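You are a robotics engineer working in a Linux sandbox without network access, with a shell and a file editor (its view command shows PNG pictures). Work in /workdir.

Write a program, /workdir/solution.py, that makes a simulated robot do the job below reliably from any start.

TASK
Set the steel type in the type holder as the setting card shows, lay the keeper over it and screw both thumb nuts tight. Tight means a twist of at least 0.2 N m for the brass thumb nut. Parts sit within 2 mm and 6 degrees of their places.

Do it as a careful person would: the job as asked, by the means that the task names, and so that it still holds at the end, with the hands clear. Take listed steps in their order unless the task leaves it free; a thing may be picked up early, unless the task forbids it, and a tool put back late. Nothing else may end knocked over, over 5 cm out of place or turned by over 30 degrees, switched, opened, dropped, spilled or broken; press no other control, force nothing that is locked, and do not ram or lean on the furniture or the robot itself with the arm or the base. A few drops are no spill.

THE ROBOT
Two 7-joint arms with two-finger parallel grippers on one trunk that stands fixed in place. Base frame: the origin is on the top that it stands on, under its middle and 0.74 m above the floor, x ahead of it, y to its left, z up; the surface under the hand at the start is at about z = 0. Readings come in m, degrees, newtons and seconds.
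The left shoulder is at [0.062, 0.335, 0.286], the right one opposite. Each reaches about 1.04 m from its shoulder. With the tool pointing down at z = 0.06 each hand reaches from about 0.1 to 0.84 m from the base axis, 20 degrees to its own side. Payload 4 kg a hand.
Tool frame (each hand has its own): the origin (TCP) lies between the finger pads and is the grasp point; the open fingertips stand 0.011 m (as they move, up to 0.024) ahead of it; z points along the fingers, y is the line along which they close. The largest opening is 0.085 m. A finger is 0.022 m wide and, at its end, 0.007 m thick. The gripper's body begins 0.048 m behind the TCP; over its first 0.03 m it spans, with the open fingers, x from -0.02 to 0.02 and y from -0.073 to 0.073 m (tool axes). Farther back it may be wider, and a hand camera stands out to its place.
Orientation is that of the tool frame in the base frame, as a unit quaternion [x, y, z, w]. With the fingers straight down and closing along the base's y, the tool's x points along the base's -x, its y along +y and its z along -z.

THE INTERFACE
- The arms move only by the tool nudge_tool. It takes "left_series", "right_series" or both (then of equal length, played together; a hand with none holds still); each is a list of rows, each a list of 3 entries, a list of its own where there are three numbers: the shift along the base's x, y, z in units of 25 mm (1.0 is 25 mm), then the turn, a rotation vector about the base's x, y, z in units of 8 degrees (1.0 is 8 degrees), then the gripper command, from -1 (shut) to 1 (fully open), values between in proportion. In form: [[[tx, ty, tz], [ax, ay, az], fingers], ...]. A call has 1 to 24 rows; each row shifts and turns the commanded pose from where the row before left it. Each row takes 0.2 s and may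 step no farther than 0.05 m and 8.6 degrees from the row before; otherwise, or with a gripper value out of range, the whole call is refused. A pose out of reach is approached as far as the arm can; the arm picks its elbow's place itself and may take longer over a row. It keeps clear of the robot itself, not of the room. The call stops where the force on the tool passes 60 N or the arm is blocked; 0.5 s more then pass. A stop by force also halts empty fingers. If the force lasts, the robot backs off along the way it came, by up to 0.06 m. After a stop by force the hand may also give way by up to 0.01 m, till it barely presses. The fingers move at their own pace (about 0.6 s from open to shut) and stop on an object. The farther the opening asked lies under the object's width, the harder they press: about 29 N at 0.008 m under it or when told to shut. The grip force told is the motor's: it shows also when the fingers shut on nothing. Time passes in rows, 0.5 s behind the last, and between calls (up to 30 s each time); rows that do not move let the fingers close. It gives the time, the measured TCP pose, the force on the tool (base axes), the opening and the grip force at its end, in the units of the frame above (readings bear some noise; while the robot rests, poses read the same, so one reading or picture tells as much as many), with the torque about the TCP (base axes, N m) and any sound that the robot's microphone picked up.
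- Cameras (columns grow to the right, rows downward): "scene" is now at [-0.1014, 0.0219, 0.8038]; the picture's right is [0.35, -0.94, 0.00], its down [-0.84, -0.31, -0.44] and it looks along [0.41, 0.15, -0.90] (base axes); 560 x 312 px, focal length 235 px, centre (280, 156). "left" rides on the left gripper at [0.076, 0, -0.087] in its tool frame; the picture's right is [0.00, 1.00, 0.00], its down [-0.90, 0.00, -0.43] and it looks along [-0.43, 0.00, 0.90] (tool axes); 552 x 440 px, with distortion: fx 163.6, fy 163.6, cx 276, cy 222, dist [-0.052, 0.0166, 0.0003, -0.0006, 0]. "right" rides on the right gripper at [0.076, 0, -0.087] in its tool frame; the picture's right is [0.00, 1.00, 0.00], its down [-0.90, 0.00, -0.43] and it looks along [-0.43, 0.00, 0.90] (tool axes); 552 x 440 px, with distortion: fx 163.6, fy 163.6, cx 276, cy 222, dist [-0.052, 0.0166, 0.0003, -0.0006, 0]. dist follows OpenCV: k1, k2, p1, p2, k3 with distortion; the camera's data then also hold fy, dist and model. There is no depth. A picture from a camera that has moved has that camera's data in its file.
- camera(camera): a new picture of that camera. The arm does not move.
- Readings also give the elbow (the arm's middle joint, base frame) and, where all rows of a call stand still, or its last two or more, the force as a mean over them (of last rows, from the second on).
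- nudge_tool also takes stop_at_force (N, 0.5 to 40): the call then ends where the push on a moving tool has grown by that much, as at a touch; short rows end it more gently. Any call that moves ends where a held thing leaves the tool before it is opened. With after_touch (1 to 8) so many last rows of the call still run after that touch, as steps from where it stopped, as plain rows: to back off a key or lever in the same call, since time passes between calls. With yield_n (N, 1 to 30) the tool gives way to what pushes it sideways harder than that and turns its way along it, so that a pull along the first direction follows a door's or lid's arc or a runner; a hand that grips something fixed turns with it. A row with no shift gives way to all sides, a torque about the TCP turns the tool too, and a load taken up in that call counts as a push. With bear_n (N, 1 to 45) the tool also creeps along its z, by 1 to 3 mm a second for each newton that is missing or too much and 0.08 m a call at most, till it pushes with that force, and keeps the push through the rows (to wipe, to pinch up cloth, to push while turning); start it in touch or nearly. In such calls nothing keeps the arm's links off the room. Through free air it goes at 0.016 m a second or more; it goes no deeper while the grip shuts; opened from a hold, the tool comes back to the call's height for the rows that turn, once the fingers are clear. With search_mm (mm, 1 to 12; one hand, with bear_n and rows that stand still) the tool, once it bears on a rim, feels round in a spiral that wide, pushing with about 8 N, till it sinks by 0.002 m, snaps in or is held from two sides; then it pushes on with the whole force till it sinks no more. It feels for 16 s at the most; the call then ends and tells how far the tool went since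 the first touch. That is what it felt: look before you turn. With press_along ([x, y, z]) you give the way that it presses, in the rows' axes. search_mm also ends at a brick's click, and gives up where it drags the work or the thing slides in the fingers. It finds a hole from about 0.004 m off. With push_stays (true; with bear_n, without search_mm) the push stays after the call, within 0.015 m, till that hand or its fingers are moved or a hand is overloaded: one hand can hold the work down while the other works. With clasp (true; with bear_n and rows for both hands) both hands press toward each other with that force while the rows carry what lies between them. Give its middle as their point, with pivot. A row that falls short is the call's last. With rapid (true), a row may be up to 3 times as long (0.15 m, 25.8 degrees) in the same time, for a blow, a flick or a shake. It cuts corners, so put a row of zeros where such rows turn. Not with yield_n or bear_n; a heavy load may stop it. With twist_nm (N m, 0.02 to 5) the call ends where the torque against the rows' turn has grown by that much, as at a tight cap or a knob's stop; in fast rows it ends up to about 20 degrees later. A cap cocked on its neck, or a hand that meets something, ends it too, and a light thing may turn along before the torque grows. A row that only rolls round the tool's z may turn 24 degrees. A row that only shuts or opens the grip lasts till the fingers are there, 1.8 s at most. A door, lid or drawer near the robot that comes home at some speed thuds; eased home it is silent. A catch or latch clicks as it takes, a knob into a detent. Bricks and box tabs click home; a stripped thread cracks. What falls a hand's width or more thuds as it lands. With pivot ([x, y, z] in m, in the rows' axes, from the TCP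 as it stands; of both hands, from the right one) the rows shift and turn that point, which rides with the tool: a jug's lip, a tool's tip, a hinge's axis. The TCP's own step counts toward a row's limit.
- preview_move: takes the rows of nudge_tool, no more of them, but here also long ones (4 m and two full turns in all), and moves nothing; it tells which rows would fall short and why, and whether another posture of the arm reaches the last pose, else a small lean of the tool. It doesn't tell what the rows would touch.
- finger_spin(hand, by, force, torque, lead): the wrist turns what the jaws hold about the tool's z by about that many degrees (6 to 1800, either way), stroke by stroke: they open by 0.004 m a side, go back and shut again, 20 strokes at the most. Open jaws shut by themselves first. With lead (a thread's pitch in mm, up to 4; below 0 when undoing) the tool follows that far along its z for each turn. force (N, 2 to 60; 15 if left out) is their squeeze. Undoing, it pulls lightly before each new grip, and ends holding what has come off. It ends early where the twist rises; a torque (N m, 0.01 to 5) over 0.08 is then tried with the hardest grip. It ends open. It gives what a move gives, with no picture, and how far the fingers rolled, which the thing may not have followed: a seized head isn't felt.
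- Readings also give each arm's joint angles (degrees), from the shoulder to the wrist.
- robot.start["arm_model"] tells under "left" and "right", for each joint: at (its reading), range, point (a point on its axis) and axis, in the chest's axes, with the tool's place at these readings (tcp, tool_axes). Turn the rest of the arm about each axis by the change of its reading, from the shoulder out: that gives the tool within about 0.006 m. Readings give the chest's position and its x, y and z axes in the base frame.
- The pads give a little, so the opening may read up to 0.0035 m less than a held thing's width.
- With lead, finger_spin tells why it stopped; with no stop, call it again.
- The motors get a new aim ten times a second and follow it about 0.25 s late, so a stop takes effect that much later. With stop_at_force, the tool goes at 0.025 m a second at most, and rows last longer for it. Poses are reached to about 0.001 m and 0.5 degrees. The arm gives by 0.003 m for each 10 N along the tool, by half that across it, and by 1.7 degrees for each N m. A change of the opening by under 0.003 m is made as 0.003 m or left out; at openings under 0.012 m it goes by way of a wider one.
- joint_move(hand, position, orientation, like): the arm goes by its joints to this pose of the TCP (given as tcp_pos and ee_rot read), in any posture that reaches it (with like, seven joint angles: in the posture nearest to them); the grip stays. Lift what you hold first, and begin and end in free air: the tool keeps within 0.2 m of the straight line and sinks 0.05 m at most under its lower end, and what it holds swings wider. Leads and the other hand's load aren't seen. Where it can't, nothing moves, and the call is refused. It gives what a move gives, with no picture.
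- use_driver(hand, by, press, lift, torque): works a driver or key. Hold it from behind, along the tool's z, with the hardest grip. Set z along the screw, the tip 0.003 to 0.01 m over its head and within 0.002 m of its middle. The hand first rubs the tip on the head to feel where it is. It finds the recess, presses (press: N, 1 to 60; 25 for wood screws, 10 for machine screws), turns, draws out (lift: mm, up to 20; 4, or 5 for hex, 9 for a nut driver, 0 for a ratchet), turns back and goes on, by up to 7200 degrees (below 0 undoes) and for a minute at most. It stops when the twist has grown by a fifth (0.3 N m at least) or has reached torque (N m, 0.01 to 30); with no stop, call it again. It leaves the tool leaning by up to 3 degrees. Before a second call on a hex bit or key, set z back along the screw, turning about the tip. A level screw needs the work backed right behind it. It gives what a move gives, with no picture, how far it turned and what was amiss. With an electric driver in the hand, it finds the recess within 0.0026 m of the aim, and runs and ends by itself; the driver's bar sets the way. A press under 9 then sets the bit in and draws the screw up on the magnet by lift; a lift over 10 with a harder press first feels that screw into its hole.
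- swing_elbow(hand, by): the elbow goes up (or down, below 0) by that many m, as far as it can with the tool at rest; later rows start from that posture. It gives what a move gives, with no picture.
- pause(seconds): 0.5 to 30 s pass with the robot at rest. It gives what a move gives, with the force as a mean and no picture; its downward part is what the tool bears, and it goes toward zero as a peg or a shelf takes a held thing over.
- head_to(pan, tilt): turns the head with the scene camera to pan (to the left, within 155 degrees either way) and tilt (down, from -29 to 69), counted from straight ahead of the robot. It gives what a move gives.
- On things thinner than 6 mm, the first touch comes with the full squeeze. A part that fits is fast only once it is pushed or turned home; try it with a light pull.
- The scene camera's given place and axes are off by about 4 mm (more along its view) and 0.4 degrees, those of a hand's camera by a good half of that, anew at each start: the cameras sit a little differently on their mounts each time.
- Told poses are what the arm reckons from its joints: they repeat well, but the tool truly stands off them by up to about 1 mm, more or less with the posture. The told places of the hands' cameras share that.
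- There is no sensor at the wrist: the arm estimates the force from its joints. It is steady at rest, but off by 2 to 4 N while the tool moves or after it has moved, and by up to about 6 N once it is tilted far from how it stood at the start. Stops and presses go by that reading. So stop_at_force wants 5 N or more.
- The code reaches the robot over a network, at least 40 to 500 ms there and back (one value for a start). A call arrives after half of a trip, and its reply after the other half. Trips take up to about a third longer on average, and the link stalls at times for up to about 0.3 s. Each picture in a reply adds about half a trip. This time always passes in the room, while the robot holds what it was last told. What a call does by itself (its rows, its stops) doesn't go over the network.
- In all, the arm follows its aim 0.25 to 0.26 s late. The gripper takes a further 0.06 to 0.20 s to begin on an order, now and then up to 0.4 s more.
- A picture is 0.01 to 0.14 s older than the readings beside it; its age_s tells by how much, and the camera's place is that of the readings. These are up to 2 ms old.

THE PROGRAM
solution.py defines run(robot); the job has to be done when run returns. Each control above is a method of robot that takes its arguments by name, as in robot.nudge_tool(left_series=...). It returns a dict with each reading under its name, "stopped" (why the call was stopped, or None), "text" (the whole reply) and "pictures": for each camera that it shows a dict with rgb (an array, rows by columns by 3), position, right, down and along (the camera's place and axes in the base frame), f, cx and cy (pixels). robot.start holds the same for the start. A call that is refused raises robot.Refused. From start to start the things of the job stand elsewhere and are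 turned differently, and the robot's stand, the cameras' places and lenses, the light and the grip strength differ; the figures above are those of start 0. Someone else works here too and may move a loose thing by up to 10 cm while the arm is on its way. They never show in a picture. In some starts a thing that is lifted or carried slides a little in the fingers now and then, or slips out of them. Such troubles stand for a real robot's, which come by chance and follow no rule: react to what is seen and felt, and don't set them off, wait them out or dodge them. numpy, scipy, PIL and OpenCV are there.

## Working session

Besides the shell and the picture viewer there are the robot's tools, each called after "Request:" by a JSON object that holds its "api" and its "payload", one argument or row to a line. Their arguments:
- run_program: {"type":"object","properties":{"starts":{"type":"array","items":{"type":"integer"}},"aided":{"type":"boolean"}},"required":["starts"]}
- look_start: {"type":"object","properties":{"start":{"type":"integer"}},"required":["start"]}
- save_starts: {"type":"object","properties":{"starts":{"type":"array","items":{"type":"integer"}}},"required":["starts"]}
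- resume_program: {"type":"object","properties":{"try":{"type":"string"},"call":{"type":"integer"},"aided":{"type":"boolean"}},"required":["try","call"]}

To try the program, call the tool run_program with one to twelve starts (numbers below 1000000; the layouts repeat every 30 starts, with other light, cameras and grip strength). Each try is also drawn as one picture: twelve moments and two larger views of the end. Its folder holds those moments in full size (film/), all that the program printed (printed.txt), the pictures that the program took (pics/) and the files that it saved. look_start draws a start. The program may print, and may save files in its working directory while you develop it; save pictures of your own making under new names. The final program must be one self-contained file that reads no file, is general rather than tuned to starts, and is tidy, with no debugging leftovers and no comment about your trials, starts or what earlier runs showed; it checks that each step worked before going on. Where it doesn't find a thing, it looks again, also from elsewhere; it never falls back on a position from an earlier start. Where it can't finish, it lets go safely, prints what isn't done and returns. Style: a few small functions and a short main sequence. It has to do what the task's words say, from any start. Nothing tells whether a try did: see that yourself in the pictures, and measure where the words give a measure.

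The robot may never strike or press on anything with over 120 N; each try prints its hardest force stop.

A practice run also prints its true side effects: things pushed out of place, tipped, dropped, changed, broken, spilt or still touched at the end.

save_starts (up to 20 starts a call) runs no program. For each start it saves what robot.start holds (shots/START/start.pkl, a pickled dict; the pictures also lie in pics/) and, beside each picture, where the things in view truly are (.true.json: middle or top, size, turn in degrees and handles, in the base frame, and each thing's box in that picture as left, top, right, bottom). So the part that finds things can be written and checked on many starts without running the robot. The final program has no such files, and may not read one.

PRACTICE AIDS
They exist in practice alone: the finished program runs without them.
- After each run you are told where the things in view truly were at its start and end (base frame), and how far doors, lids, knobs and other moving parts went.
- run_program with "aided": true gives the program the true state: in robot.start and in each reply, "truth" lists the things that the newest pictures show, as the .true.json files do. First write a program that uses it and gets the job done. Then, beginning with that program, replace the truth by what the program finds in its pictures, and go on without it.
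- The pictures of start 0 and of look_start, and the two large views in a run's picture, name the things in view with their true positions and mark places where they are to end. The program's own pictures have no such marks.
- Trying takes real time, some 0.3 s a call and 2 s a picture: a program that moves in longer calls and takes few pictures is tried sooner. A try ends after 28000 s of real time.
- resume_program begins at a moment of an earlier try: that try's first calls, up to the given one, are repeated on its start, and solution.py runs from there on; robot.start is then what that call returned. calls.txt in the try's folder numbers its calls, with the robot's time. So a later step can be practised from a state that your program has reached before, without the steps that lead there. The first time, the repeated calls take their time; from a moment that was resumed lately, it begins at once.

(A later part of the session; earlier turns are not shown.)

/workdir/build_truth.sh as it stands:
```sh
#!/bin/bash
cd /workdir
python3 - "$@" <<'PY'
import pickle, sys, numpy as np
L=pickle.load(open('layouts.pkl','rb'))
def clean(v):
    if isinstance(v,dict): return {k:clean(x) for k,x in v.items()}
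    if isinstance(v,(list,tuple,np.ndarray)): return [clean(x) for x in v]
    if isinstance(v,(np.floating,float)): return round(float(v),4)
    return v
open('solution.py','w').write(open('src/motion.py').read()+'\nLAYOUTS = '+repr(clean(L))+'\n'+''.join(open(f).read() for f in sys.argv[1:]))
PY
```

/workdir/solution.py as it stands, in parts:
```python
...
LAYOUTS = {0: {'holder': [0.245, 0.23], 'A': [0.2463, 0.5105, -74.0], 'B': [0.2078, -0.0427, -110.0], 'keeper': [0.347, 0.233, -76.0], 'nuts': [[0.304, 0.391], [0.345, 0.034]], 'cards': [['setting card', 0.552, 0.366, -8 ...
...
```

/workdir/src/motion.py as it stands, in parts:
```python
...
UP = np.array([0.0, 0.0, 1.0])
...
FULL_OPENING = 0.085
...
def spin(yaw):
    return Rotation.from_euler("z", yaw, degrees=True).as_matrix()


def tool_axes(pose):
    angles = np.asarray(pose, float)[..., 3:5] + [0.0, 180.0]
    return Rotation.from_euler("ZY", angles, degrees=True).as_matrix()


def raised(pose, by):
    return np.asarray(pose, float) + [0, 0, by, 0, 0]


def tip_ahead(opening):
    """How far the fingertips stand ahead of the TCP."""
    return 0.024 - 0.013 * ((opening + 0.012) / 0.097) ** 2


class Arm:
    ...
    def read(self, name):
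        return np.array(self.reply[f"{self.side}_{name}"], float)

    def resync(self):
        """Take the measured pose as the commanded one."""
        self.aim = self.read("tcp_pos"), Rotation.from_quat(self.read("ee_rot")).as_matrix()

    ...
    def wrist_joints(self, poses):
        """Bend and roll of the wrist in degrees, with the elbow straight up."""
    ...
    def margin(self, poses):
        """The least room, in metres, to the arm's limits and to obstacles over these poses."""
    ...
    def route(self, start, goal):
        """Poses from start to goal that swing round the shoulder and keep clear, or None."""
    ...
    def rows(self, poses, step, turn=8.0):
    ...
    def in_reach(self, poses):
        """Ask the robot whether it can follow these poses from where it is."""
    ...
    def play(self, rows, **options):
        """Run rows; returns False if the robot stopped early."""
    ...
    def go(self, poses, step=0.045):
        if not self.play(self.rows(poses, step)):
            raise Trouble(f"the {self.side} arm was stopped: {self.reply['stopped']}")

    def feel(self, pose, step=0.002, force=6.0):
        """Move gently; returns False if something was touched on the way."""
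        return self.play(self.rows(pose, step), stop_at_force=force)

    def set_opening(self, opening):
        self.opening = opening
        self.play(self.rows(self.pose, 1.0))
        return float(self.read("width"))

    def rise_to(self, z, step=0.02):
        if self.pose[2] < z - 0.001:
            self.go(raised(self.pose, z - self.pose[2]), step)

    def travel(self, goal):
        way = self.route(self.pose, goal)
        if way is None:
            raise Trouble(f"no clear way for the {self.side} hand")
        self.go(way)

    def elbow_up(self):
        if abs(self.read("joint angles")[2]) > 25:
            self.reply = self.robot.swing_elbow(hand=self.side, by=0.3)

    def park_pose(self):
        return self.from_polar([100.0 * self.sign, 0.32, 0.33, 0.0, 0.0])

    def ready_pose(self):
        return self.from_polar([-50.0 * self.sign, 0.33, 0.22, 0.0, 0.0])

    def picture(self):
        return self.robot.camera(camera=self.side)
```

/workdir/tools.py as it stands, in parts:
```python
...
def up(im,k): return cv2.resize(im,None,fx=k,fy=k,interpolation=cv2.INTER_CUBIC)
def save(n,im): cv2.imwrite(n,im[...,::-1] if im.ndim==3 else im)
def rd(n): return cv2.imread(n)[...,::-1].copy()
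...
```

View /workdir/tmp/a.png

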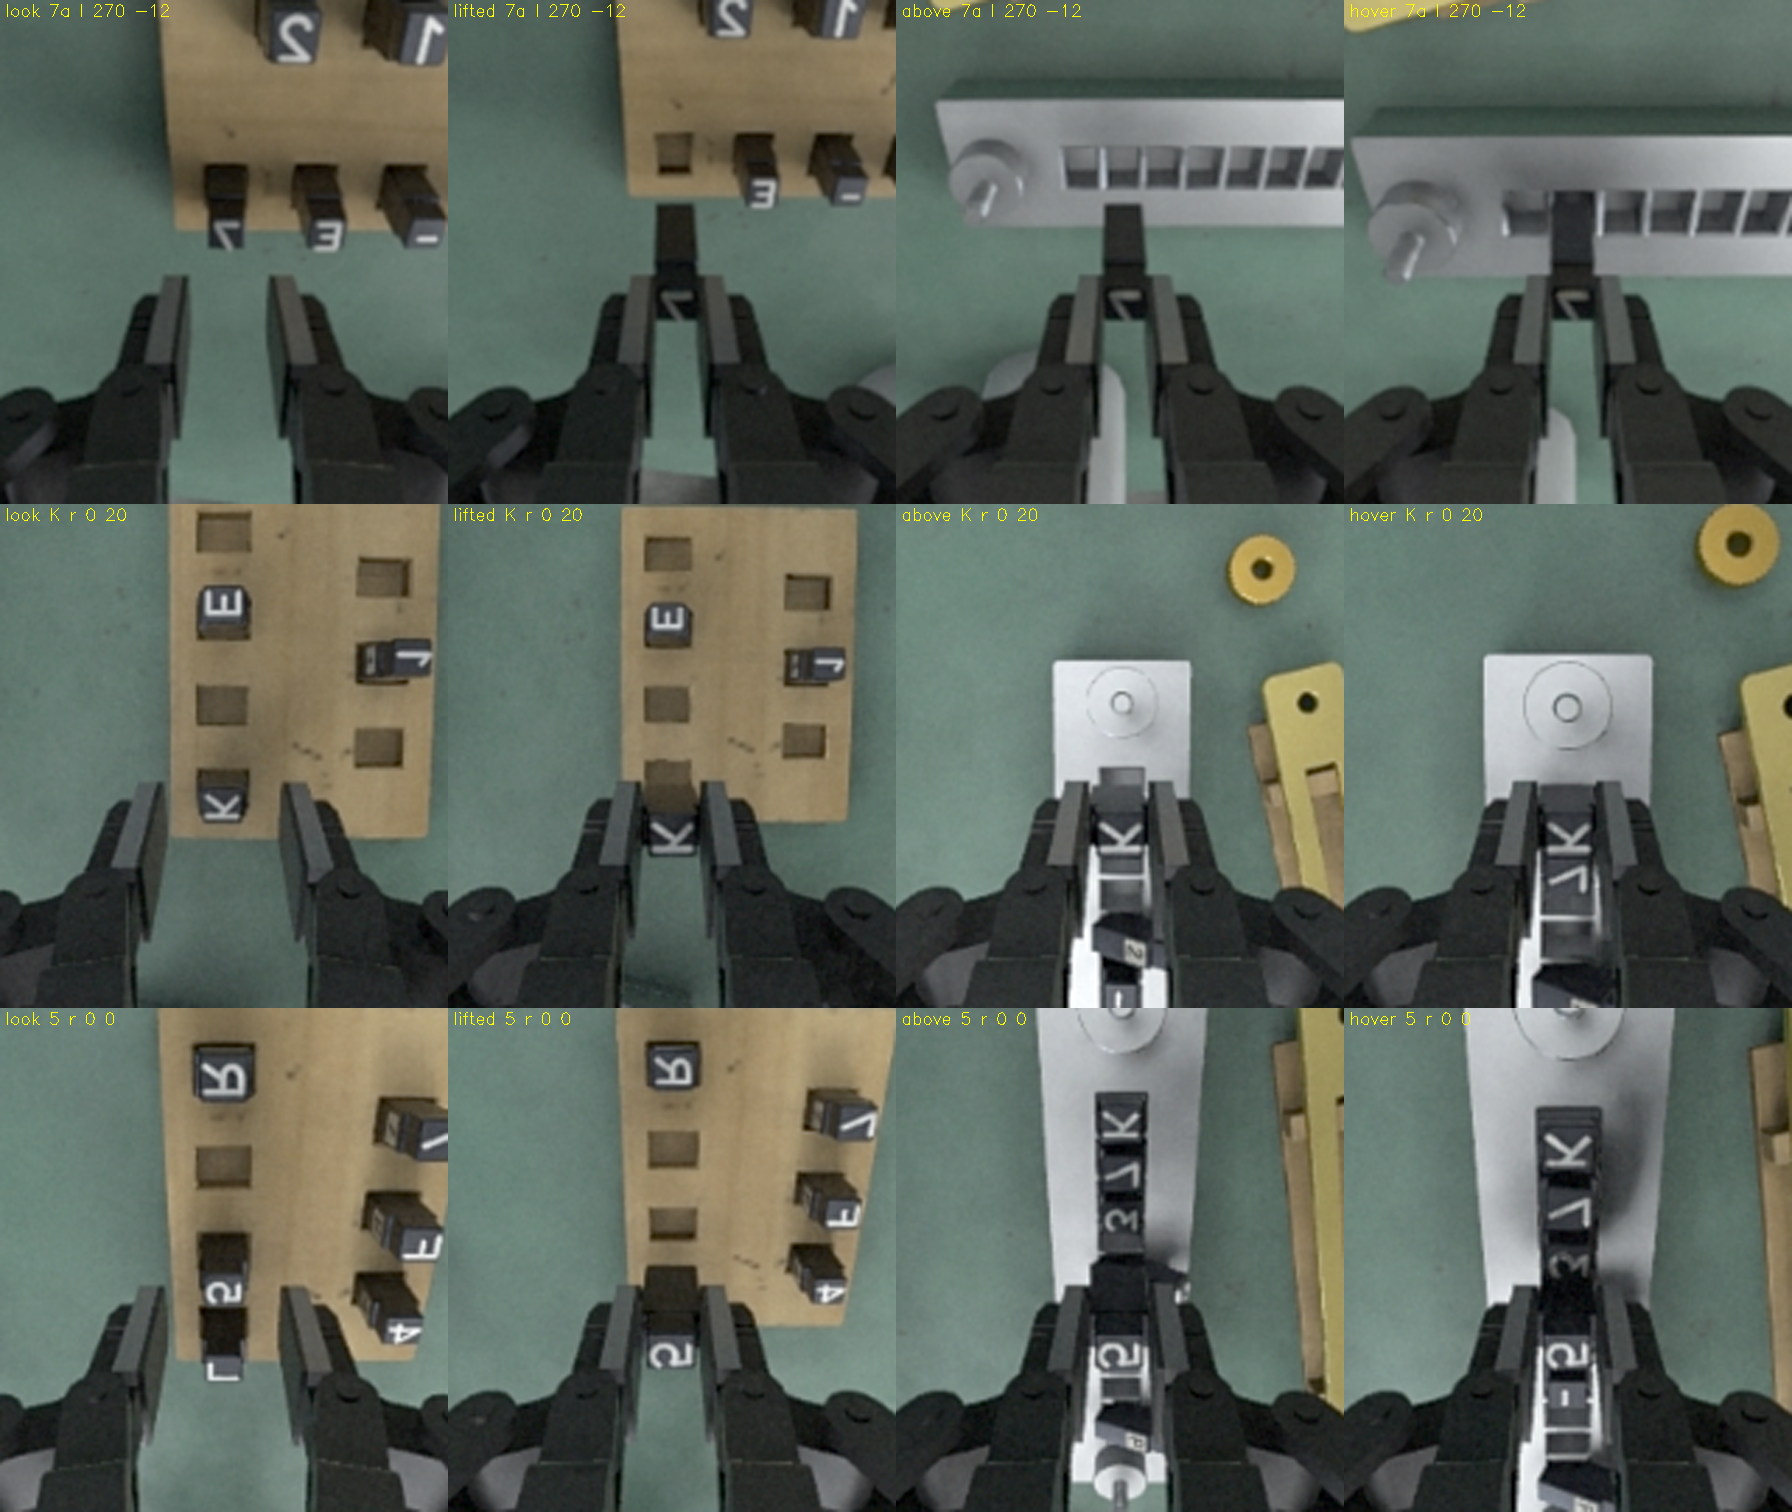

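```bash
cd /workdir && cat > src/truth2.py <<'EOF'
import pickle, time
np.set_printoptions(precision=4, suppress=True, linewidth=200)
T0 = time.time()
LOG = []
def say(*a): LOG.append(' '.join(str(x) for x in a))
def log(arm, tag):
    r = arm.reply
    say(f"[{r['clock']:.0f}s {time.time()-T0:.0f}] {tag} {arm.side[0]} {arm.pose} err {np.round((arm.read('tcp_pos')-arm.aim[0])*1000,1)} F {arm.read('ft_force')} w {arm.read('width')} q {np.round(arm.read('joint angles')).astype(int)} {(r['stopped'] or '')[:60]}")
SHOTS = []
KNOWN = []
def learn(truth):
    for t in truth or []:
        same = [k for k in KNOWN if k['name'] == t['name']]
        same = [k for k in same if np.linalg.norm(np.array(k['centre']) - t['centre']) < .13]
        if same: min(same, key=lambda k: np.linalg.norm(np.array(k['centre']) - t['centre'])).update(t)
        else: KNOWN.append(dict(t))
def shot(arm, tag, **info):
    r = arm.picture()
    SHOTS.append(dict(tag=tag, side=arm.side, pic=r['pictures'][arm.side], tcp=arm.read('tcp_pos'), rot=arm.read('ee_rot'), width=float(arm.read('width')), q=arm.read('joint angles'), truth=r.get('truth'), **info))
    return r.get('truth', [])
def near(truth, p, key):
    c = [t for t in truth if key in t['name']]
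    if not c: return None
    return min(c, key=lambda t: np.linalg.norm(np.array(t['centre']) - p))
def rel(t, p):
    if t is None: return None
    return t['name'], np.round((np.array(t['centre']) - p) * 1000, 1), t['yaw'], t['tilt']
def measured(arm): return arm.read('tcp_pos'), Rotation.from_quat(arm.read('ee_rot')).as_matrix()
def carried(arm, off):
    p, R = measured(arm); return p + R @ off

def type_grip(top, yaw, turn, lean):
    depth, opening = (0.018, 0.017) if turn % 180 == 0 else (0.008, 0.012)
    pose = np.r_[top, yaw + turn, lean]
    axes = tool_axes(pose)
    side = -np.sign(lean)
    flat = spin(yaw + turn)[:, 0] * -1
    corner = top - depth * UP + flat * side * 0.007 if lean else top - depth * UP
    pose[:3] = corner - axes[:, 2] * tip_ahead(opening) - axes[:, 0] * side * 0.011
    return pose

def options(arms, top, yaw, seat, seat_yaw):
    out = []
    for arm in arms:
        for turn in (0, 90, 180, 270):
            for lean in range(-36, 37, 4):
                a, b = type_grip(top, yaw, turn, lean), type_grip(seat, seat_yaw, turn, lean)
                ps = np.array([a, raised(a, .055), b, raised(b, .05)])
                m = arm.margin(ps)
                if m > 0:
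                    roll = abs(arm.wrist_joints(ps)[1]).max()
                    out.append((abs(lean) + 18 * (turn % 180 > 0) + 400 * max(0, .012 - m) + .15 * max(0, roll - 100), arm, turn, lean, m))
    return sorted(out, key=lambda o: o[0])

def board_points(cards):
    pts = []
    for _, x, y, yaw in cards:
        u, t = np.meshgrid(np.arange(-.21, .211, .01), np.arange(0, .266, .01))
        pts.append(np.stack([u, t * .505 - .0965, t], -1).reshape(-1, 3) @ spin(yaw).T + [x, y, 0])
    return cKDTree(np.vstack(pts)) if pts else None

def descend(arm, off, goal, heights, tag):
    errs = []
    for h in heights + [heights[-1]] * 3:
        miss = goal - carried(arm, off)
        errs.append(np.round(miss[:2] * 1000, 1).tolist())
        if len(errs) > len(heights) and np.linalg.norm(miss[:2]) < .0004: break
        arm.go(arm.pose + np.r_[miss[:2] * (.8 if len(errs) > 1 else 1), miss[2] + h, 0, 0], .008)
    else: errs.append(np.round((goal - carried(arm, off))[:2] * 1000, 1).tolist())
    say('   servo', tag, errs)

def run(robot):
    try: main(robot)
    finally:
        pickle.dump(SHOTS, open('shots.pkl', 'wb')); open('log.txt', 'w').write('\n'.join(LOG))

NAMES = {'K': 'letter k', '7': 'seven', '3': 'three', '5': 'five', '2': 'two', '-': 'dash', '4': 'four', 'L': 'letter l', 'P': 'letter p'}
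def main(robot):
    key = min(LAYOUTS, key=lambda k: np.abs(np.array(LAYOUTS[k]['start']) - np.r_[robot.start['left_tcp_pos'], robot.start['right_tcp_pos']]).sum())
    L = LAYOUTS[key]; say('layout', key)
    arms = [Arm(robot, s) for s in ('left', 'right')]
    cards = {c[0]: c for c in L['cards']}
    for arm in arms:
        arm.rise_to(.34, .04); arm.boards = board_points(cards.values())
    for arm in arms:
        arm.travel(arm.park_pose()); shot(arm, 'park')
    for arm in arms:
        arm.travel(np.array([.33, .13 * arm.sign, .33, 0, 0])); log(arm, 'survey')
        for t in shot(arm, 'survey'):
            if 'card' in t['name'] or 'leaflet' in t['name']: cards[t['name']] = (t['name'], *t['centre'][:2], t['yaw'])
        for a in arms: a.boards = board_points(cards.values())
        c = cards.get('setting card')
        for yaw in (0, 20, -20, 40, -40) if c else ():
            centre = spin(c[3]) @ [0, -.04, .11] + [c[1], c[2], 0]
            pose = np.r_[0, 0, 0, c[3] + 90 + yaw, 30]
            pose[:3] = centre - .28 * (spin(pose[3]) @ [.707, 0, -.707]) - tool_axes(pose) @ [.076, 0, -.087]
            if arm.margin(pose) > 0 and arm.route(arm.pose, pose) is not None:
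                arm.travel(pose); log(arm, 'card'); shot(arm, 'card'); break
        arm.travel(arm.park_pose())
    say('cards', list(cards.values()))
    hx, hy = L['holder']
    TY = {}
    for b, names in (('A', {'2': (-32, 30), 'P': (32, 30), '7a': (-48, -30), '-': (16, -30), 'K': (48, -30)}), ('B', {'7b': (-32, 30), '4': (32, 30), '3': (-16, -30), '5': (16, -30), 'L': (48, -30)})):
        x, y, yaw = L[b]
        for n, (u, v) in names.items(): TY[n] = (spin(yaw) @ [u / 1000, v / 1000, .044] + [x, y, 0], yaw)
    line = ['K', '7a', '3', '5', '2', '-', '7b', '4', 'L', 'P']
    jobs = []
    for i, n in enumerate(line):
        seat = np.array([hx, hy + .072 - .016 * i, .046])
        o = options(arms, *TY[n], seat, -90)
        if not o: print('no option', n); continue
        jobs.append((o[0][1].side, n, seat, o))
    jobs.sort(key=lambda j: j[0])
    state = dict(busy=None)
    def use(arm):
        busy = state['busy']
        if arm is not busy:
            if busy: busy.rise_to(.1); busy.travel(busy.park_pose())
            state['busy'] = arm; arm.opening = FULL_OPENING; arm.travel(arm.ready_pose()); arm.elbow_up(); log(arm, 'ready'); shot(arm, 'ready')
    for _, n, seat, opts in jobs:
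      for attempt in range(2):
        top, yaw = TY[n]
        if attempt: opts = options(arms, top, yaw, seat, -90)
        for cost, arm, turn, lean, m in opts[:8]:
            use(arm)
            a, b = type_grip(top, yaw, turn, lean), type_grip(seat, -90, turn, lean)
            arm.opening = .032 if turn % 180 == 0 else .021
            w1, w2 = arm.route(arm.pose, raised(a, .055)), arm.route(raised(a, .055), raised(b, .05))
            if w1 is None or w2 is None: say('  no route', n, turn, lean); continue
            if arm.in_reach(np.vstack([w1[::3], [raised(a, .055), a, raised(a, .055)], w2[::3], [raised(b, .05), b]])): break
            say('  preview says no', n, arm.side, turn, lean, m)
        say('==', n, arm.side, turn, lean, round(m * 1000))
        info = dict(name=n, turn=turn, lean=lean, top=top, yaw=yaw, seat=seat)
        arm.go(w1); arm.go(raised(a, .03), .0125); t = near(shot(arm, 'look', **info), top - .019 * UP, NAMES[n[0]])
        if t is not None and np.linalg.norm(t['centre'] - top + .019 * UP) > .003:
            print('MOVED', n, rel(t, top - .019 * UP), arm.reply['clock']); TY[n] = np.array(t['centre']) + .019 * UP, t['yaw']; arm.rise_to(a[2] + .055); continue
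        off = tool_axes(a).T @ (top - .019 * UP - a[:3])
        descend(arm, off, top - .019 * UP, [.02, .008, 0], 'pick'); log(arm, 'down')
        w = arm.set_opening(0); p, R = measured(arm); off = R.T @ (top - .019 * UP - p); off[1] = 0
        arm.rise_to(a[2] + .055); t = near(shot(arm, 'lifted', **info), carried(arm, off), NAMES[n[0]]); say('   w', w, 'lifted', rel(t, carried(arm, off)), arm.reply['stopped'])
        if not arm.play(arm.rows(w2, .045)): print('STOP', n, arm.reply['text'][:400])
        t = near(shot(arm, 'above', **info), carried(arm, off), NAMES[n[0]]); say('   above', rel(t, carried(arm, off)), arm.read('width'))
        if t is None or np.linalg.norm(t['centre'] - carried(arm, off)) > .002 or t['tilt'] > 3:
            print('SLID', n, turn, lean, rel(t, carried(arm, off)), arm.read('width'), arm.reply['clock'])
            if arm.read('width') < .005: break
            if t: p, R = measured(arm); off = R.T @ (t['centre'] - p)
        foot = off + tool_axes(b).T @ (-.019 * UP); goal = seat - .038 * UP
        descend(arm, foot, goal, [.03, .023, .017], 'place'); shot(arm, 'hover', **info)
        ok = arm.feel(raised(arm.pose, -.0085), force=8); log(arm, f'in {ok}'); say('   foot', np.round((carried(arm, foot) - goal) * 1000, 1))
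        arm.set_opening(.027 if turn % 180 == 0 else .021); arm.rise_to(b[2] + .05)
        t = near(shot(arm, 'placed', **info), seat - .019 * UP, NAMES[n[0]]); say('   placed', rel(t, seat - .019 * UP))
        if t and np.linalg.norm(t['centre'] - seat + .019 * UP) > .002: print('BAD', n, rel(t, seat - .019 * UP))
        break

    def flat_job(what, place, yaw, goal, goal_yaw, turns, zgrip, zend, opening):
        opts = []
        for arm in arms:
            for turn, turn2 in turns:
                a, b = np.r_[place[:2], zgrip, yaw + turn, 0], np.r_[goal, zend, goal_yaw + turn2, 0]
                ps = np.array([a, raised(a, .07), b, raised(b, .04)])
                opts.append((min(arm.margin(ps), .03) - abs(arm.wrist_joints(ps)[1]).max() * .0002, arm.margin(ps), arm, a, b))
        _, m, arm, a, b = max(opts, key=lambda o: o[0] + (o[1] > 0))
        say('==', what, arm.side, a, b, m)
        if m < 0: print('no option', what); return
        use(arm); arm.opening = opening; arm.rise_to(.1)
        arm.travel(raised(a, .07)); t = near(shot(arm, 'look', name=what), place, what)
        if t is not None and np.linalg.norm(t['centre'][:2] - place[:2]) > .003:
            print('MOVED', what, rel(t, place), arm.reply['clock']); return flat_job(what, np.array(t['centre']), t['yaw'] if what == 'keeper' else 0, goal, goal_yaw, turns, zgrip, zend, opening)
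        descend(arm, np.zeros(3), a[:3], [.03, .012, 0], 'pick'); w = arm.set_opening(0); p, R = measured(arm); off = R.T @ (place - p); off[1] = 0
        arm.rise_to(.11); t = near(shot(arm, 'lifted', name=what), carried(arm, off), what); say('   w', w, 'lifted', rel(t, carried(arm, off)))
        if not arm.play(arm.rows(arm.route(arm.pose, np.r_[b[:2], .11, b[3:]]), .045)): print('STOP', what, arm.reply['text'][:400])
        t = near(shot(arm, 'above', name=what), carried(arm, off), what); say('   above', rel(t, carried(arm, off)), arm.read('width'))
        if t is None or np.linalg.norm(t['centre'] - carried(arm, off)) > .002 or t['tilt'] > 3:
            print('SLID', what, rel(t, carried(arm, off)), arm.read('width'), arm.reply['clock'])
            if arm.read('width') < .005: return
        descend(arm, off, np.r_[goal, .056 if what == 'keeper' else .062], [.02, .01, .003], 'place'); shot(arm, 'hover', name=what)
        ok = arm.feel(raised(arm.pose, -.03 if what == 'keeper' else -.015)); log(arm, f'in {ok}')
        if what == 'nut':
            arm.reply = robot.finger_spin(hand=arm.side, by=170, force=15, torque=.3, lead=1.25); arm.resync(); arm.opening = .05; log(arm, 'spun')
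        else: arm.set_opening(.05)
        arm.rise_to(.12); t = near(shot(arm, 'placed', name=what), np.r_[goal, .04], what); say('   placed', rel(t, np.r_[goal, .04]))
    k = L['keeper']
    flat_job('keeper', np.array([k[0], k[1], .0205]), k[2], [hx, hy], -90, [(a, b) for a in (0, 180) for b in (0, 180)], .036, .055, .06)
    for nut, s in zip(sorted(L['nuts'], key=lambda n: -n[1]), (1, -1)):
        flat_job('nut', np.array([*nut[:2], .008]), 0, [hx, hy + .105 * s], 0, [(a, b) for a in range(0, 360, 30) for b in range(0, 360, 30)], .027, .07, .05)
    busy = state['busy']; busy.opening = FULL_OPENING; busy.travel(busy.ready_pose()); shot(busy, 'end')
EOF
./build_truth.sh src/truth2.py && python3 -c "import solution"
```

```text
(no output)
```

Request:
{"api": "run_program", "payload": {
  "starts": [1,3,6],
  "aided": true
}}

```text
start 1: the program ran to its end; ended at 525 s after 321 calls; force stops 0; side effects: none; picture: runs/009_start1/film.png
truly, at the start (base frame, m): figure seven type middle [0.218, 0.098, 0.025], turned -91.0 degrees; dash type middle [0.217, 0.034, 0.025], turned -91.0 degrees; letter k type middle [0.216, 0.002, 0.025], turned -91.0 degrees; figure two type middle [0.278, 0.081, 0.025], turned -91.0 degrees; letter p type middle [0.277, 0.017, 0.025], turned -91.0 degrees; figure three type middle [0.211, -0.366, 0.025], turned -102.0 degrees; figure five type middle [0.205, -0.397, 0.025], turned -102.0 degrees; letter l type middle [0.199, -0.429, 0.025], turned -102.0 degrees; figure seven type middle [0.273, -0.362, 0.025], turned -102.0 degrees; figure four type middle [0.261, -0.425, 0.025], turned -102.0 degrees; type keeper middle [0.375, -0.177, 0.02], turned -112.0 degrees; brass thumb nut middle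 [0.374, 0.056, 0.008], turned -82.0 degrees; brass thumb nut middle [0.338, -0.343, 0.008], turned -100.0 degrees; setting card middle [0.567, -0.058, 0.133], turned -94.0 degrees; type holder leaflet middle [0.536, -0.543, 0.133], turned -78.0 degrees; letter f type middle [0.267, -0.394, 0.025], turned -102.0 degrees
truly, at the end (base frame, m): figure seven type middle [0.245, -0.114, 0.027], turned -90.0 degrees; dash type middle [0.245, -0.178, 0.027], turned -90.0 degrees; letter k type middle [0.245, -0.098, 0.027], turned -90.0 degrees; figure two type middle [0.245, -0.162, 0.027], turned -90.0 degrees; letter p type middle [0.245, -0.242, 0.027], turned -90.0 degrees; figure three type middle [0.245, -0.13, 0.027], turned -90.0 degrees; figure five type middle [0.245, -0.146, 0.027], turned -90.0 degrees; letter l type middle [0.245, -0.226, 0.027], turned -90.0 degrees; figure seven type middle [0.245, -0.194, 0.027], turned -90.0 degrees; figure four type middle [0.245, -0.21, 0.027], turned -89.0 degrees; type keeper middle [0.245, -0.17, 0.039], turned -90.0 degrees; brass thumb nut middle [0.245, -0.064, 0.057], turned 109.0 degrees; brass thumb nut middle [0.338, -0.343, 0.008], turned -100.0 degrees; type holder middle [0.245, -0.17, 0.027], turned -90.0 degrees; figure one type middle [0.277, 0.049, 0.025], turned -91.0 degrees; letter e type middle [0.218, 0.066, 0.025], turned -91.0 degrees
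no option nut

start 3: the program ran to its end; ended at 408 s after 311 calls; force stops 0; side effects: none; picture: runs/009_start3/film.png
truly, at the start (base frame, m): figure seven type middle [0.116, 0.115, 0.025], turned -86.0 degrees; figure two type middle [0.177, 0.103, 0.025], turned -86.0 degrees; letter p type middle [0.181, 0.039, 0.025], turned -86.0 degrees; figure three type middle [0.193, -0.494, 0.025], turned -88.0 degrees; figure seven type middle [0.252, -0.476, 0.025], turned -88.0 degrees; figure four type middle [0.254, -0.54, 0.025], turned -88.0 degrees; type keeper middle [0.279, -0.194, 0.02], turned -79.0 degrees; brass thumb nut middle [0.284, -0.019, 0.008], turned -111.0 degrees; brass thumb nut middle [0.321, -0.351, 0.008], turned -121.0 degrees; type holder leaflet middle [0.49, -0.573, 0.133], turned -98.0 degrees; setting card middle [0.508, -0.058, 0.133], turned -101.0 degrees; letter f type middle [0.253, -0.508, 0.025], turned -88.0 degrees; keeper rest middle [0.279, -0.194, 0.009], turned -79.0 degrees; type block middle [0.223, -0.509, 0.008], turned -88.0 degrees; type holder middle [0.195, -0.22, 0.027], turned -90.0 degrees; letter r type middle [0.192, -0.462, 0.025], turned -88.0 degrees
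truly, at the end (base frame, m): figure seven type middle [0.195, -0.164, 0.027], turned -90.0 degrees; dash type middle [0.195, -0.228, 0.027], turned -90.0 degrees; letter k type middle [0.195, -0.148, 0.027], turned -90.0 degrees; figure two type middle [0.195, -0.212, 0.027], turned -90.0 degrees; letter p type middle [0.195, -0.292, 0.027], turned -90.0 degrees; figure three type middle [0.195, -0.18, 0.027], turned -90.0 degrees; figure five type middle [0.195, -0.196, 0.027], turned -90.0 degrees; letter l type middle [0.195, -0.276, 0.027], turned -90.0 degrees; figure seven type middle [0.195, -0.244, 0.027], turned -90.0 degrees; figure four type middle [0.195, -0.26, 0.027], turned -90.0 degrees; type keeper middle [0.195, -0.22, 0.039], turned -90.0 degrees; brass thumb nut middle [0.195, -0.114, 0.057], turned 79.0 degrees; brass thumb nut middle [0.321, -0.351, 0.008], turned -121.0 degrees; keeper rest middle [0.279, -0.194, 0.009], turned -79.0 degrees; figure one type middle [0.179, 0.072, 0.025], turned -86.0 degrees; type holder middle [0.195, -0.22, 0.027], turned -90.0 degrees
no option nut

start 6: the program crashed; ended at 115 s after 55 calls; force stops 0; side effects: none; picture: runs/009_start6/film.png
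truly, at the start (base frame, m): figure seven type middle [0.185, 0.428, 0.025], turned -113.0 degrees; dash type middle [0.16, 0.369, 0.025], turned -113.0 degrees; letter k type middle [0.147, 0.34, 0.025], turned -113.0 degrees; figure two type middle [0.234, 0.39, 0.025], turned -113.0 degrees; letter p type middle [0.209, 0.331, 0.025], turned -113.0 degrees; figure three type middle [0.077, -0.108, 0.025], turned -86.0 degrees; figure five type middle [0.08, -0.14, 0.025], turned -86.0 degrees; letter l type middle [0.082, -0.172, 0.025], turned -86.0 degrees; figure seven type middle [0.136, -0.088, 0.025], turned -86.0 degrees; figure four type middle [0.141, -0.152, 0.025], turned -86.0 degrees; type keeper middle [0.324, 0.15, 0.02], turned -111.0 degrees; brass thumb nut middle [0.321, 0.334, 0.008], turned -88.0 degrees; brass thumb nut middle [0.372, -0.009, 0.008], turned -58.0 degrees; keeper rest middle [0.324, 0.15, 0.009], turned -111.0 degrees; setting card middle [0.518, 0.302, 0.133], turned -93.0 degrees; type holder middle [0.195, 0.13, 0.027], turned -90.0 degrees
truly, at the end (base frame, m): figure seven type middle [0.185, 0.428, 0.025], turned -113.0 degrees; figure three type middle [0.077, -0.108, 0.025], turned -86.0 degrees; letter l type middle [0.082, -0.172, 0.025], turned -86.0 degrees; figure seven type middle [0.14, -0.08, 0.028], turned -82.0 degrees; figure four type middle [0.141, -0.152, 0.025], turned -86.0 degrees; type keeper middle [0.324, 0.15, 0.02], turned -111.0 degrees; brass thumb nut middle [0.321, 0.334, 0.008], turned -88.0 degrees; brass thumb nut middle [0.372, -0.009, 0.008], turned -58.0 degrees; letter f type middle [0.138, -0.12, 0.025], turned -86.0 degrees; letter r type middle [0.075, -0.076, 0.025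], turned -86.0 degrees; type block middle [0.108, -0.122, 0.008], turned -86.0 degrees; type holder middle [0.195, 0.13, 0.027], turned -90.0 degrees; keeper rest middle [0.324, 0.15, 0.009], turned -111.0 degrees; outer plate middle [0.162, -0.807, 0.02], turned -90.0 degrees; push-on clip middle [0.217, -0.807, 0.019], turned -90.0 degrees; type holder leaflet middle [0.529, -0.257, 0.133], turned -88.0 degrees
Traceback (most recent call last):
  File "solution.py", line 300, in run
    try: main(robot)
         ~~~~^^^^^^^
  File "solution.py", line 367, in main
    arm.rise_to(a[2] + .055); t = near(shot(arm, 'lifted', **info), carried(arm, off), NAMES[n[0]]); say('   w', w, 'lifted', rel(t, carried(arm, off)), arm.reply['stopped'])
    ~~~~~~~~~~~^^^^^^^^^^^^^
  File "solution.py", line 206, in rise_to
    self.go(raised(self.pose, z - self.pose[2]), step)
    ~~~~~~~^^^^^^^^^^^^^^^^^^^^^^^^^^^^^^^^^^^^^^^^^^^
  File "solution.py", line 193, in go
    raise Trouble(f"the {self.side} arm was stopped: {self.reply['stopped']}")
<run_path>.Trouble: the left arm was stopped: stopped in row 3 (left hand): the held thing left the tool; the commanded pose is now the measured one
```

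```bash
cd /workdir; cut -c1-220 runs/009_start6/log.txt | tail -22; echo; tail -8 runs/009_start6/calls.txt | cut -c1-300; echo; grep -v "^\[" runs/009_start1/log.txt | cut -c1-200 | head -100
```

```text
layout 6
[26s 15] survey l [ 0.33  0.13  0.33  0.   -0.  ] err [-0.6 -0.6 -0.8] F [1.  2.1 0.5] w 0.0853 q [ -6   7 -48  97   6  78 137] 
[29s 17] card l [ 0.3378  0.1984  0.1946 37.     30.    ] err [ 0.1  0.6 -0.7] F [1.2 0.2 0.9] w 0.0853 q [-22  29 -38 107  -7  68 131] 
[52s 29] survey r [ 0.33 -0.13  0.33 -0.   -0.  ] err [-0.7  0.2 -1.2] F [ 0.5 -2.2 -0.6] w 0.0853 q [ 51   4  16  99  -1  78 145] 
cards [('setting card', 0.518, 0.302, -93.0), ('type holder leaflet', 0.529, -0.257, -88.0)]
[73s 40] ready l [  0.2721   0.0772   0.22   130.      -0.    ] err [ 0.5 -0.  -1. ] F [0.  0.6 2.1] w 0.0853 q [ 16  13 -40 113  10  57 -10] 
== 5 left 180 -8 7
   servo pick [[0.2, -0.5], [-0.1, 0.0], [-0.2, 0.3], [-0.5, 0.0], [0.7, -0.3], [-0.7, 0.0], [0.6, 0.1]]
[86s 48] down l [ 0.0794 -0.14    0.051  94.     -8.    ] err [-0.1  0.3 -0.8] F [-0.3  1.1 -1. ] w 0.0319 q [ 66  51 -37  91  32  58 -28] 
   w 0.0168 lifted ('figure five type', array([-0.4,  0.1, -0.2]), -86.0, 0) None
   above ('figure five type', array([ 0.6, -0.1, -1.7]), -90.0, 0) 0.0168
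   servo place [[0.5, -0.1], [-0.3, -0.1], [-0.5, -0.0], [-0.3, -0.0]]
[99s 60] in True l [ 0.1949  0.1546  0.0614 90.     -8.    ] err [ 0.4 -0.1 -0.6] F [-1.   2.8  0.9] w 0.0168 q [ 30  30 -36 139  43  31 -14] 
   foot [ 0.4 -0.2  8.5]
   placed ('figure five type', array([ 0., -0.,  0.]), -90.0, 0)
== 7b left 180 0 8
   servo pick [[-0.3, -0.4], [0.5, 0.3], [-0.1, 0.7], [-0.0, -0.3]]
[112s 68] down l [ 0.1364 -0.0877  0.0493 94.     -0.    ] err [ 0.1 -0.3 -0.5] F [0.3 0.8 2.4] w 0.0319 q [ 56  43 -36 109  38  41 -28] 

48 105.6 s nudge_tool
49 107.6 s nudge_tool
50 108.0 s camera
51 109.5 s nudge_tool
52 110.9 s nudge_tool
53 112.0 s nudge_tool
54 113.5 s nudge_tool
55 115.0 s nudge_tool

layout 1
cards [('setting card', 0.567, -0.058, -94.0), ['type holder leaflet', 0.536, -0.543, -78.0]]
== K left 180 0 20
   servo pick [[0.5, -1.1], [-0.5, 0.6], [0.5, 0.9], [-0.1, -0.7], [-0.9, 0.2], [0.6, 0.3], [0.7, 0.1]]
   w 0.0168 lifted ('letter k type', array([0.4, 0.4, 0.2]), -91.0, 0) None
   above ('letter k type', array([ 0.2, -0.7,  0.4]), -90.0, 0) 0.0168
   servo place [[0.1, 0.4], [0.0, -0.6], [-0.3, 0.5], [0.2, -0.2]]
   foot [-0.  -0.1  8.9]
   placed ('letter k type', array([0., 0., 0.]), -90.0, 0)
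== 3 left 180 4 16
   servo pick [[0.2, -0.5], [-0.0, -0.1], [-0.0, 0.2], [0.3, 0.3]]
   w 0.0172 lifted ('figure three type', array([ 0.3, -0.8,  0.6]), -102.0, 2) None
   above ('figure three type', array([ 0.3, -0.6,  0.4]), -90.0, 1) 0.0172
   servo place [[0.2, -0.6], [-0.2, -0.4], [0.1, 0.6], [0.3, -0.0]]
   foot [0.4 0.3 8.9]
   placed ('figure three type', array([0., 0., 0.]), -90.0, 0)
== 5 left 180 8 8
   servo pick [[0.4, -0.6], [-0.1, 0.6], [-0.6, -0.4], [0.6, 0.4], [-0.3, -0.6], [-0.9, 0.5], [0.8, 0.3]]
   w 0.0168 lifted ('figure five type', array([ 0.7, -0.4, -0.3]), -102.0, 0) None
   above ('figure five type', array([-0.9, -1.5,  0. ]), -90.0, 0) 0.0168
   servo place [[-0.9, -1.4], [1.1, 1.2], [-0.4, 0.5], [-0.2, -1.1], [-0.1, 0.7], [0.4, 0.2], [-0.7, -0.4]]
   foot [0.1 0.8 7.5]
   placed ('figure five type', array([0., 0., 0.]), -90.0, 0)
== 2 left 180 0 16
   servo pick [[-0.0, 0.1], [0.5, -0.4], [-0.2, 0.6], [-0.3, 0.1]]
   w 0.0168 lifted ('figure two type', array([ 0.5, -0.1, -0.7]), -91.0, 0) None
   above ('figure two type', array([ 0. ,  0.4, -0.8]), -90.0, 0) 0.0168
   servo place [[0.0, 0.4], [-0.1, -0.6], [-0.3, -0.5], [-0.3, 0.3], [0.0, -0.1]]
   foot [ 0.2  0.1 12.9]
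   placed ('figure two type', array([0., 0., 0.]), -90.0, 0)
== - left 180 0 17
   servo pick [[-0.4, 0.1], [-0.1, -0.5], [-0.2, -0.3], [-0.2, 0.4], [0.3, -0.3], [-0.3, 0.3], [0.0, 0.0]]
   w 0.0168 lifted ('dash type', array([-0.5, -0. ,  0. ]), -91.0, 0) None
   above ('dash type', array([-0.4,  0.2,  0.3]), -90.0, 0) 0.0168
   servo place [[-0.4, 0.2], [0.0, -0.2], [-0.3, -0.1], [0.2, -0.2]]
   foot [-0.3  0.1  8.4]
   placed ('dash type', array([0., 0., 0.]), -90.0, 0)
== 7b left 180 4 2
   servo pick [[-0.3, -0.6], [0.5, 0.1], [-0.7, 0.5], [-0.0, -0.3]]
   w 0.0172 lifted ('figure seven type', array([ 0.5, -0.9,  0.3]), -102.0, 1) None
   above ('figure seven type', array([ 0.4, -1.5,  0.4]), -91.0, 1) 0.0172
   servo place [[-0.7, -0.4], [0.7, 0.6], [-0.7, -0.7], [0.2, 0.7], [-0.8, -0.2], [0.9, -0.2], [-0.6, -0.1]]
   foot [0.4 0.7 8.6]
   placed ('figure seven type', array([0., 0., 0.]), -90.0, 0)
== 4 left 180 16 8
   servo pick [[-0.3, -0.3], [-0.5, -0.3], [-0.2, -0.5], [0.6, 0.5], [-0.2, -0.3]]
   w 0.0168 lifted ('figure four type', array([ 0.3, -0.5,  0.1]), -102.0, 0) None
   above ('figure four type', array([-0. , -0.6, -0.8]), -90.0, 0) 0.0168
   servo place [[-1.0, -0.7], [0.6, 0.4], [-0.2, 0.3], [0.3, -0.2]]
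   foot [ 0.3 -0.2  8.8]
   placed ('figure four type', array([0., 0., 0.]), -89.0, 0)
== L left 180 16 21
   servo pick [[-0.5, -0.5], [0.4, 0.5], [-1.3, -0.0], [0.5, -0.1], [0.2, -0.0]]
   w 0.0168 lifted ('letter l type', array([ 1. , -0.6,  0.2]), -102.0, 0) None
   above ('letter l type', array([ 0.3, -1.7,  0.5]), -90.0, 0) 0.0168
   servo place [[-0.8, -1.8], [0.0, 0.8], [0.5, 0.4], [-0.6, 0.4], [-0.4, 0.2], [0.3, -0.8], [0.4, 1.0]]
   foot [-0.1 -0.7 14.1]
   placed ('letter l type', array([0., 0., 0.]), -90.0, 0)
== P left 180 0 22
   servo pick [[-0.6, -0.4], [-0.1, 0.1], [-0.7, 0.5], [0.4, -0.1], [0.1, -0.0]]
   w 0.0168 lifted ('letter p type', array([ 0.2, -0. ,  0. ]), -91.0, 0) None
   above ('letter p type', array([ 0. , -0.8,  0.5]), -90.0, 0) 0.0168
   servo place [[-1.1, 0.2], [-0.4, -0.4], [0.5, -0.2], [0.6, 0.2], [-0.1, -0.6], [-0.1, 0.9], [0.4, 0.1]]
   foot [0.2 0.2 8.8]
   placed ('letter p type', array([0., 0., 0.]), -90.0, 0)
== 7a right 0 0 11
   servo pick [[0.0, -0.2], [-0.2, 0.6], [-0.5, -0.6], [0.0, -0.1]]
   w 0.0168 lifted ('figure seven type', array([-0.1, -0.2,  0.2]), -91.0, 0) None
   above ('figure seven type', array([ 0.5, -1. ,  0.5]), -90.0, 1) 0.0168
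   servo place [[-0.4, -0.9], [-0.3, -0.5], [0.5, -0.3], [0.4, 0.8], [0.3, 0.9], [-0.6, 0.2], [-0.6, 0.1]]
   foot [-0.4  0.6  8. ]
   placed ('figure seven type', array([0., 0., 0.]), -90.0, 0)
== keeper left [ 0.375 -0.177  0.036 68.     0.   ] [ 0.245 -0.17   0.055 90.     0.   ] 0.02099999999999999
   servo pick [[-1.0, -0.1], [0.4, -0.1], [-0.5, 0.1], [0.5, -0.5], [-0.7, 0.5], [0.4, -0.6], [-0.7, 0.4]]
   w 0.034 lifted ('type keeper', array([ 0.1, -0.1, -0.5]), -112.0, 0)
   above ('type keeper', array([ 0.2, -0.6, -0.6]), -90.0, 0) 0.034
   servo place [[-0.8, -0.6], [-0.2, -0.3], [-0.1, 0.5], [0.6, -0.2], [-0.9, 0.0], [0.3, 0.3], [0.1, -1.0]]
   placed ('type keeper', array([ 0.,  0., -1.]), -90.0, 0)
== nut right [  0.374   0.056   0.027 240.      0.   ] [  0.245  -0.065   0.07  240.      0.   ] 0.011999999999999997
   servo pick [[-0.2, -0.7], [-0.5, 0.2], [0.3, 0.5], [0.0, -0.5], [0.0, -0.5], [0.0, -0.4]]
   w 0.028 lifted ('brass thumb nut', array([ 0.3,  0.4, -0.6]), -82.0, 0)
   above ('brass thumb nut', array([0.3, 0.8, 0.1]), -82.0, 0) 0.028
   servo place [[0.3, -0.2], [-0.9, 0.1], [-0.4, -0.1], [1.1, 0.5], [0.0, -1.0], [-0.6, 0.4], [0.2, -0.7]]
   placed ('brass thumb nut', array([ 0.,  1., 17.]), 109.0, 0)
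== nut left [  0.338  -0.343   0.027 120.      0.   ] [  0.245  -0.275   0.07  120.      0.   ] -0.016191499544664256
```

```bash
cd /workdir && ls runs/009_start6/film; python3 - <<'EOF'
import sys; sys.path.insert(0,'/workdir')
from tools import *
im=rd('/workdir/runs/009_start6/film.png'); print(im.shape)
save('/workdir/tmp/a.png',up(im[600:,640:],2))
EOF
grep -v "^\[" runs/009_start3/log.txt | grep -v servo | cut -c1-200 | head -70
```

```text
00_0s.png
01_13s.png
02_23s.png
03_36s.png
04_49s.png
05_59s.png
06_73s.png
07_78s.png
08_89s.png
09_100s.png
10_106s.png
11_115s.png
(1000, 1280, 3)
layout 3
cards [['type holder leaflet', 0.49, -0.573, -98.0], ('setting card', 0.508, -0.058, -101.0)]
== K left 180 0 15
   w 0.0167 lifted ('letter k type', array([-0.4,  0.4, -0.3]), -86.0, 0) None
   above ('letter k type', array([-0.1,  0.8,  0.3]), -90.0, 0) 0.0167
   foot [-0.2 -0.7  8.8]
   placed ('letter k type', array([0., 0., 0.]), -90.0, 0)
== 7a left 180 -4 2
   w 0.0173 lifted ('figure seven type', array([-0. ,  0.3,  0.4]), -86.0, 2) None
   above ('figure seven type', array([-0.3,  0.4,  0.2]), -90.0, 2) 0.0173
   foot [-0.2 -0.4  9.2]
   placed ('figure seven type', array([0., 0., 0.]), -90.0, 0)
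== 3 left 180 24 3
   w 0.0167 lifted ('figure three type', array([-0.6, -0.8,  2.3]), -88.0, 0) None
   above ('figure three type', array([-1.3,  1.1, -0.4]), -90.0, 0) 0.0167
   foot [-0.2 -0.3  9.3]
   placed ('figure three type', array([0., 0., 0.]), -90.0, 0)
== 2 left 180 0 7
   w 0.0167 lifted ('figure two type', array([ 0.3, -0. ,  0.4]), -86.0, 0) None
   above ('figure two type', array([-0.3,  0.5, -0. ]), -90.0, 0) 0.0167
   foot [-0.1 -0.4  9. ]
   placed ('figure two type', array([0., 0., 0.]), -91.0, 0)
== - left 180 0 11
   w 0.0167 lifted ('dash type', array([ 0.4,  0.1, -0.3]), -86.0, 0) None
   above ('dash type', array([-0.7, -0.2,  0.4]), -90.0, 0) 0.0167
   foot [-0.2 -0.5  8.2]
   placed ('dash type', array([0., 0., 0.]), -90.0, 0)
== 7b left 180 24 7
   w 0.0167 lifted ('figure seven type', array([ 0.1, -0.1,  1.3]), -88.0, 0) None
   above ('figure seven type', array([0.3, 0.9, 0.3]), -90.0, 0) 0.0167
   foot [ 0.2 -0.1  8.3]
   placed ('figure seven type', array([0., 0., 0.]), -90.0, 0)
== P left 180 0 14
   w 0.0167 lifted ('letter p type', array([ 0. ,  0.5, -0.9]), -86.0, 0) None
   above ('letter p type', array([ 0.2, -0.6,  0.6]), -91.0, 0) 0.0167
   foot [-0.2 -0.6  8.3]
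   placed ('letter p type', array([0., 0., 0.]), -90.0, 0)
== 5 right 270 -12 4
   w 0.012 lifted ('figure five type', array([0.1, 0.8, 0.1]), -88.0, 2) None
   above ('figure five type', array([ 0. , -0.1, -0.2]), -90.0, 1) 0.012
   foot [-0.  -0.6  9.2]
   placed ('figure five type', array([0., 0., 0.]), -90.0, 0)
== 4 right 270 -20 15
   w 0.012 lifted ('figure four type', array([-0.2, -0.1, -0.2]), -88.0, 1) None
   above ('figure four type', array([0.4, 0.5, 0.2]), -90.0, 1) 0.012
   foot [ 0.2 -0.5  8.9]
   placed ('figure four type', array([0., 0., 0.]), -90.0, 0)
== L right 270 -20 11
   w 0.012 lifted ('letter l type', array([ 0. , -0.1, -0.2]), -88.0, 1) None
   above ('letter l type', array([ 0.1,  0.7, -0.1]), -90.0, 1) 0.012
   foot [-0.2 -0.2  8.5]
   placed ('letter l type', array([0., 0., 0.]), -90.0, 0)
== keeper left [  0.279  -0.194   0.036 101.      0.   ] [ 0.195 -0.22   0.055 90.     0.   ] 0.02099999999999999
   w 0.034 lifted ('type keeper', array([ 0.2,  0.3, -0.7]), -79.0, 0)
   above ('type keeper', array([-0.6, -0.4, -0.5]), -90.0, 0) 0.034
   placed ('type keeper', array([ 0.,  0., -1.]), -90.0, 0)
== nut right [  0.284  -0.019   0.027 240.      0.   ] [  0.195  -0.115   0.07  240.      0.   ] 0.011999999999999997
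   w 0.0279 lifted ('brass thumb nut', array([ 0.4, -0. ,  0. ]), -112.0, 0)
   above ('brass thumb nut', array([-0.2,  0.2,  0.1]), -112.0, 0) 0.0279
   placed ('brass thumb nut', array([ 0.,  1., 17.]), 79.0, 0)
== nut left [  0.321  -0.351   0.027 120.      0.   ] [ 0.195 -0.325  0.07  90.     0.   ] -0.017321100740402273
```

View /workdir/tmp/a.png

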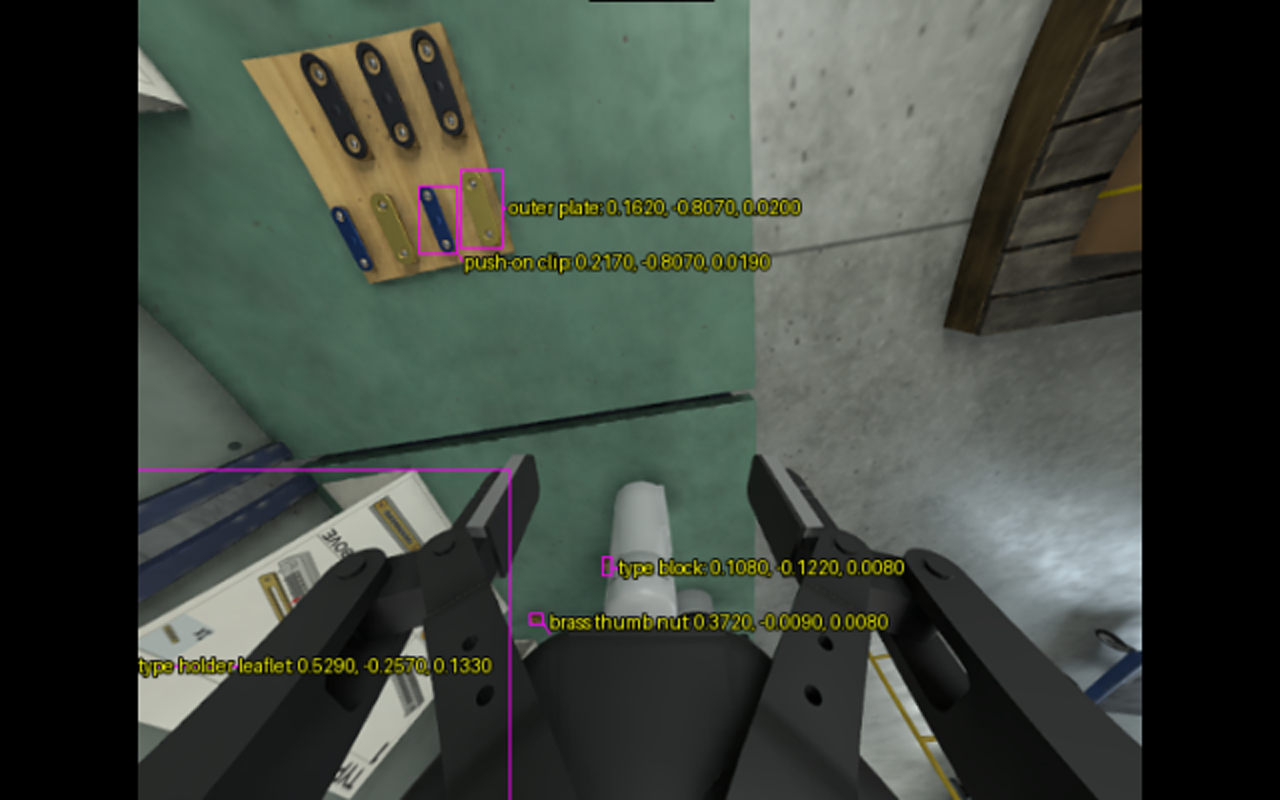

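```bash
cd /workdir && cat > src/look1.py <<'EOF'
import pickle
np.set_printoptions(precision=4, suppress=True, linewidth=200)
def run(robot):
    print(robot.start['text'][:1500])
    arm = Arm(robot, 'left'); arm.opening = .085
    S = []
    for dz in (0.0, .04):
        arm.go(raised(arm.pose, dz)); r = arm.picture()
        S.append(dict(tag='x', side='left', pic=r['pictures']['left']))
    print([t for t in r['truth'] if 'seven' in t['name']])
    pickle.dump(S, open('shots.pkl', 'wb'))
EOF
./build_truth.sh src/look1.py
```

```text
(no output)
```

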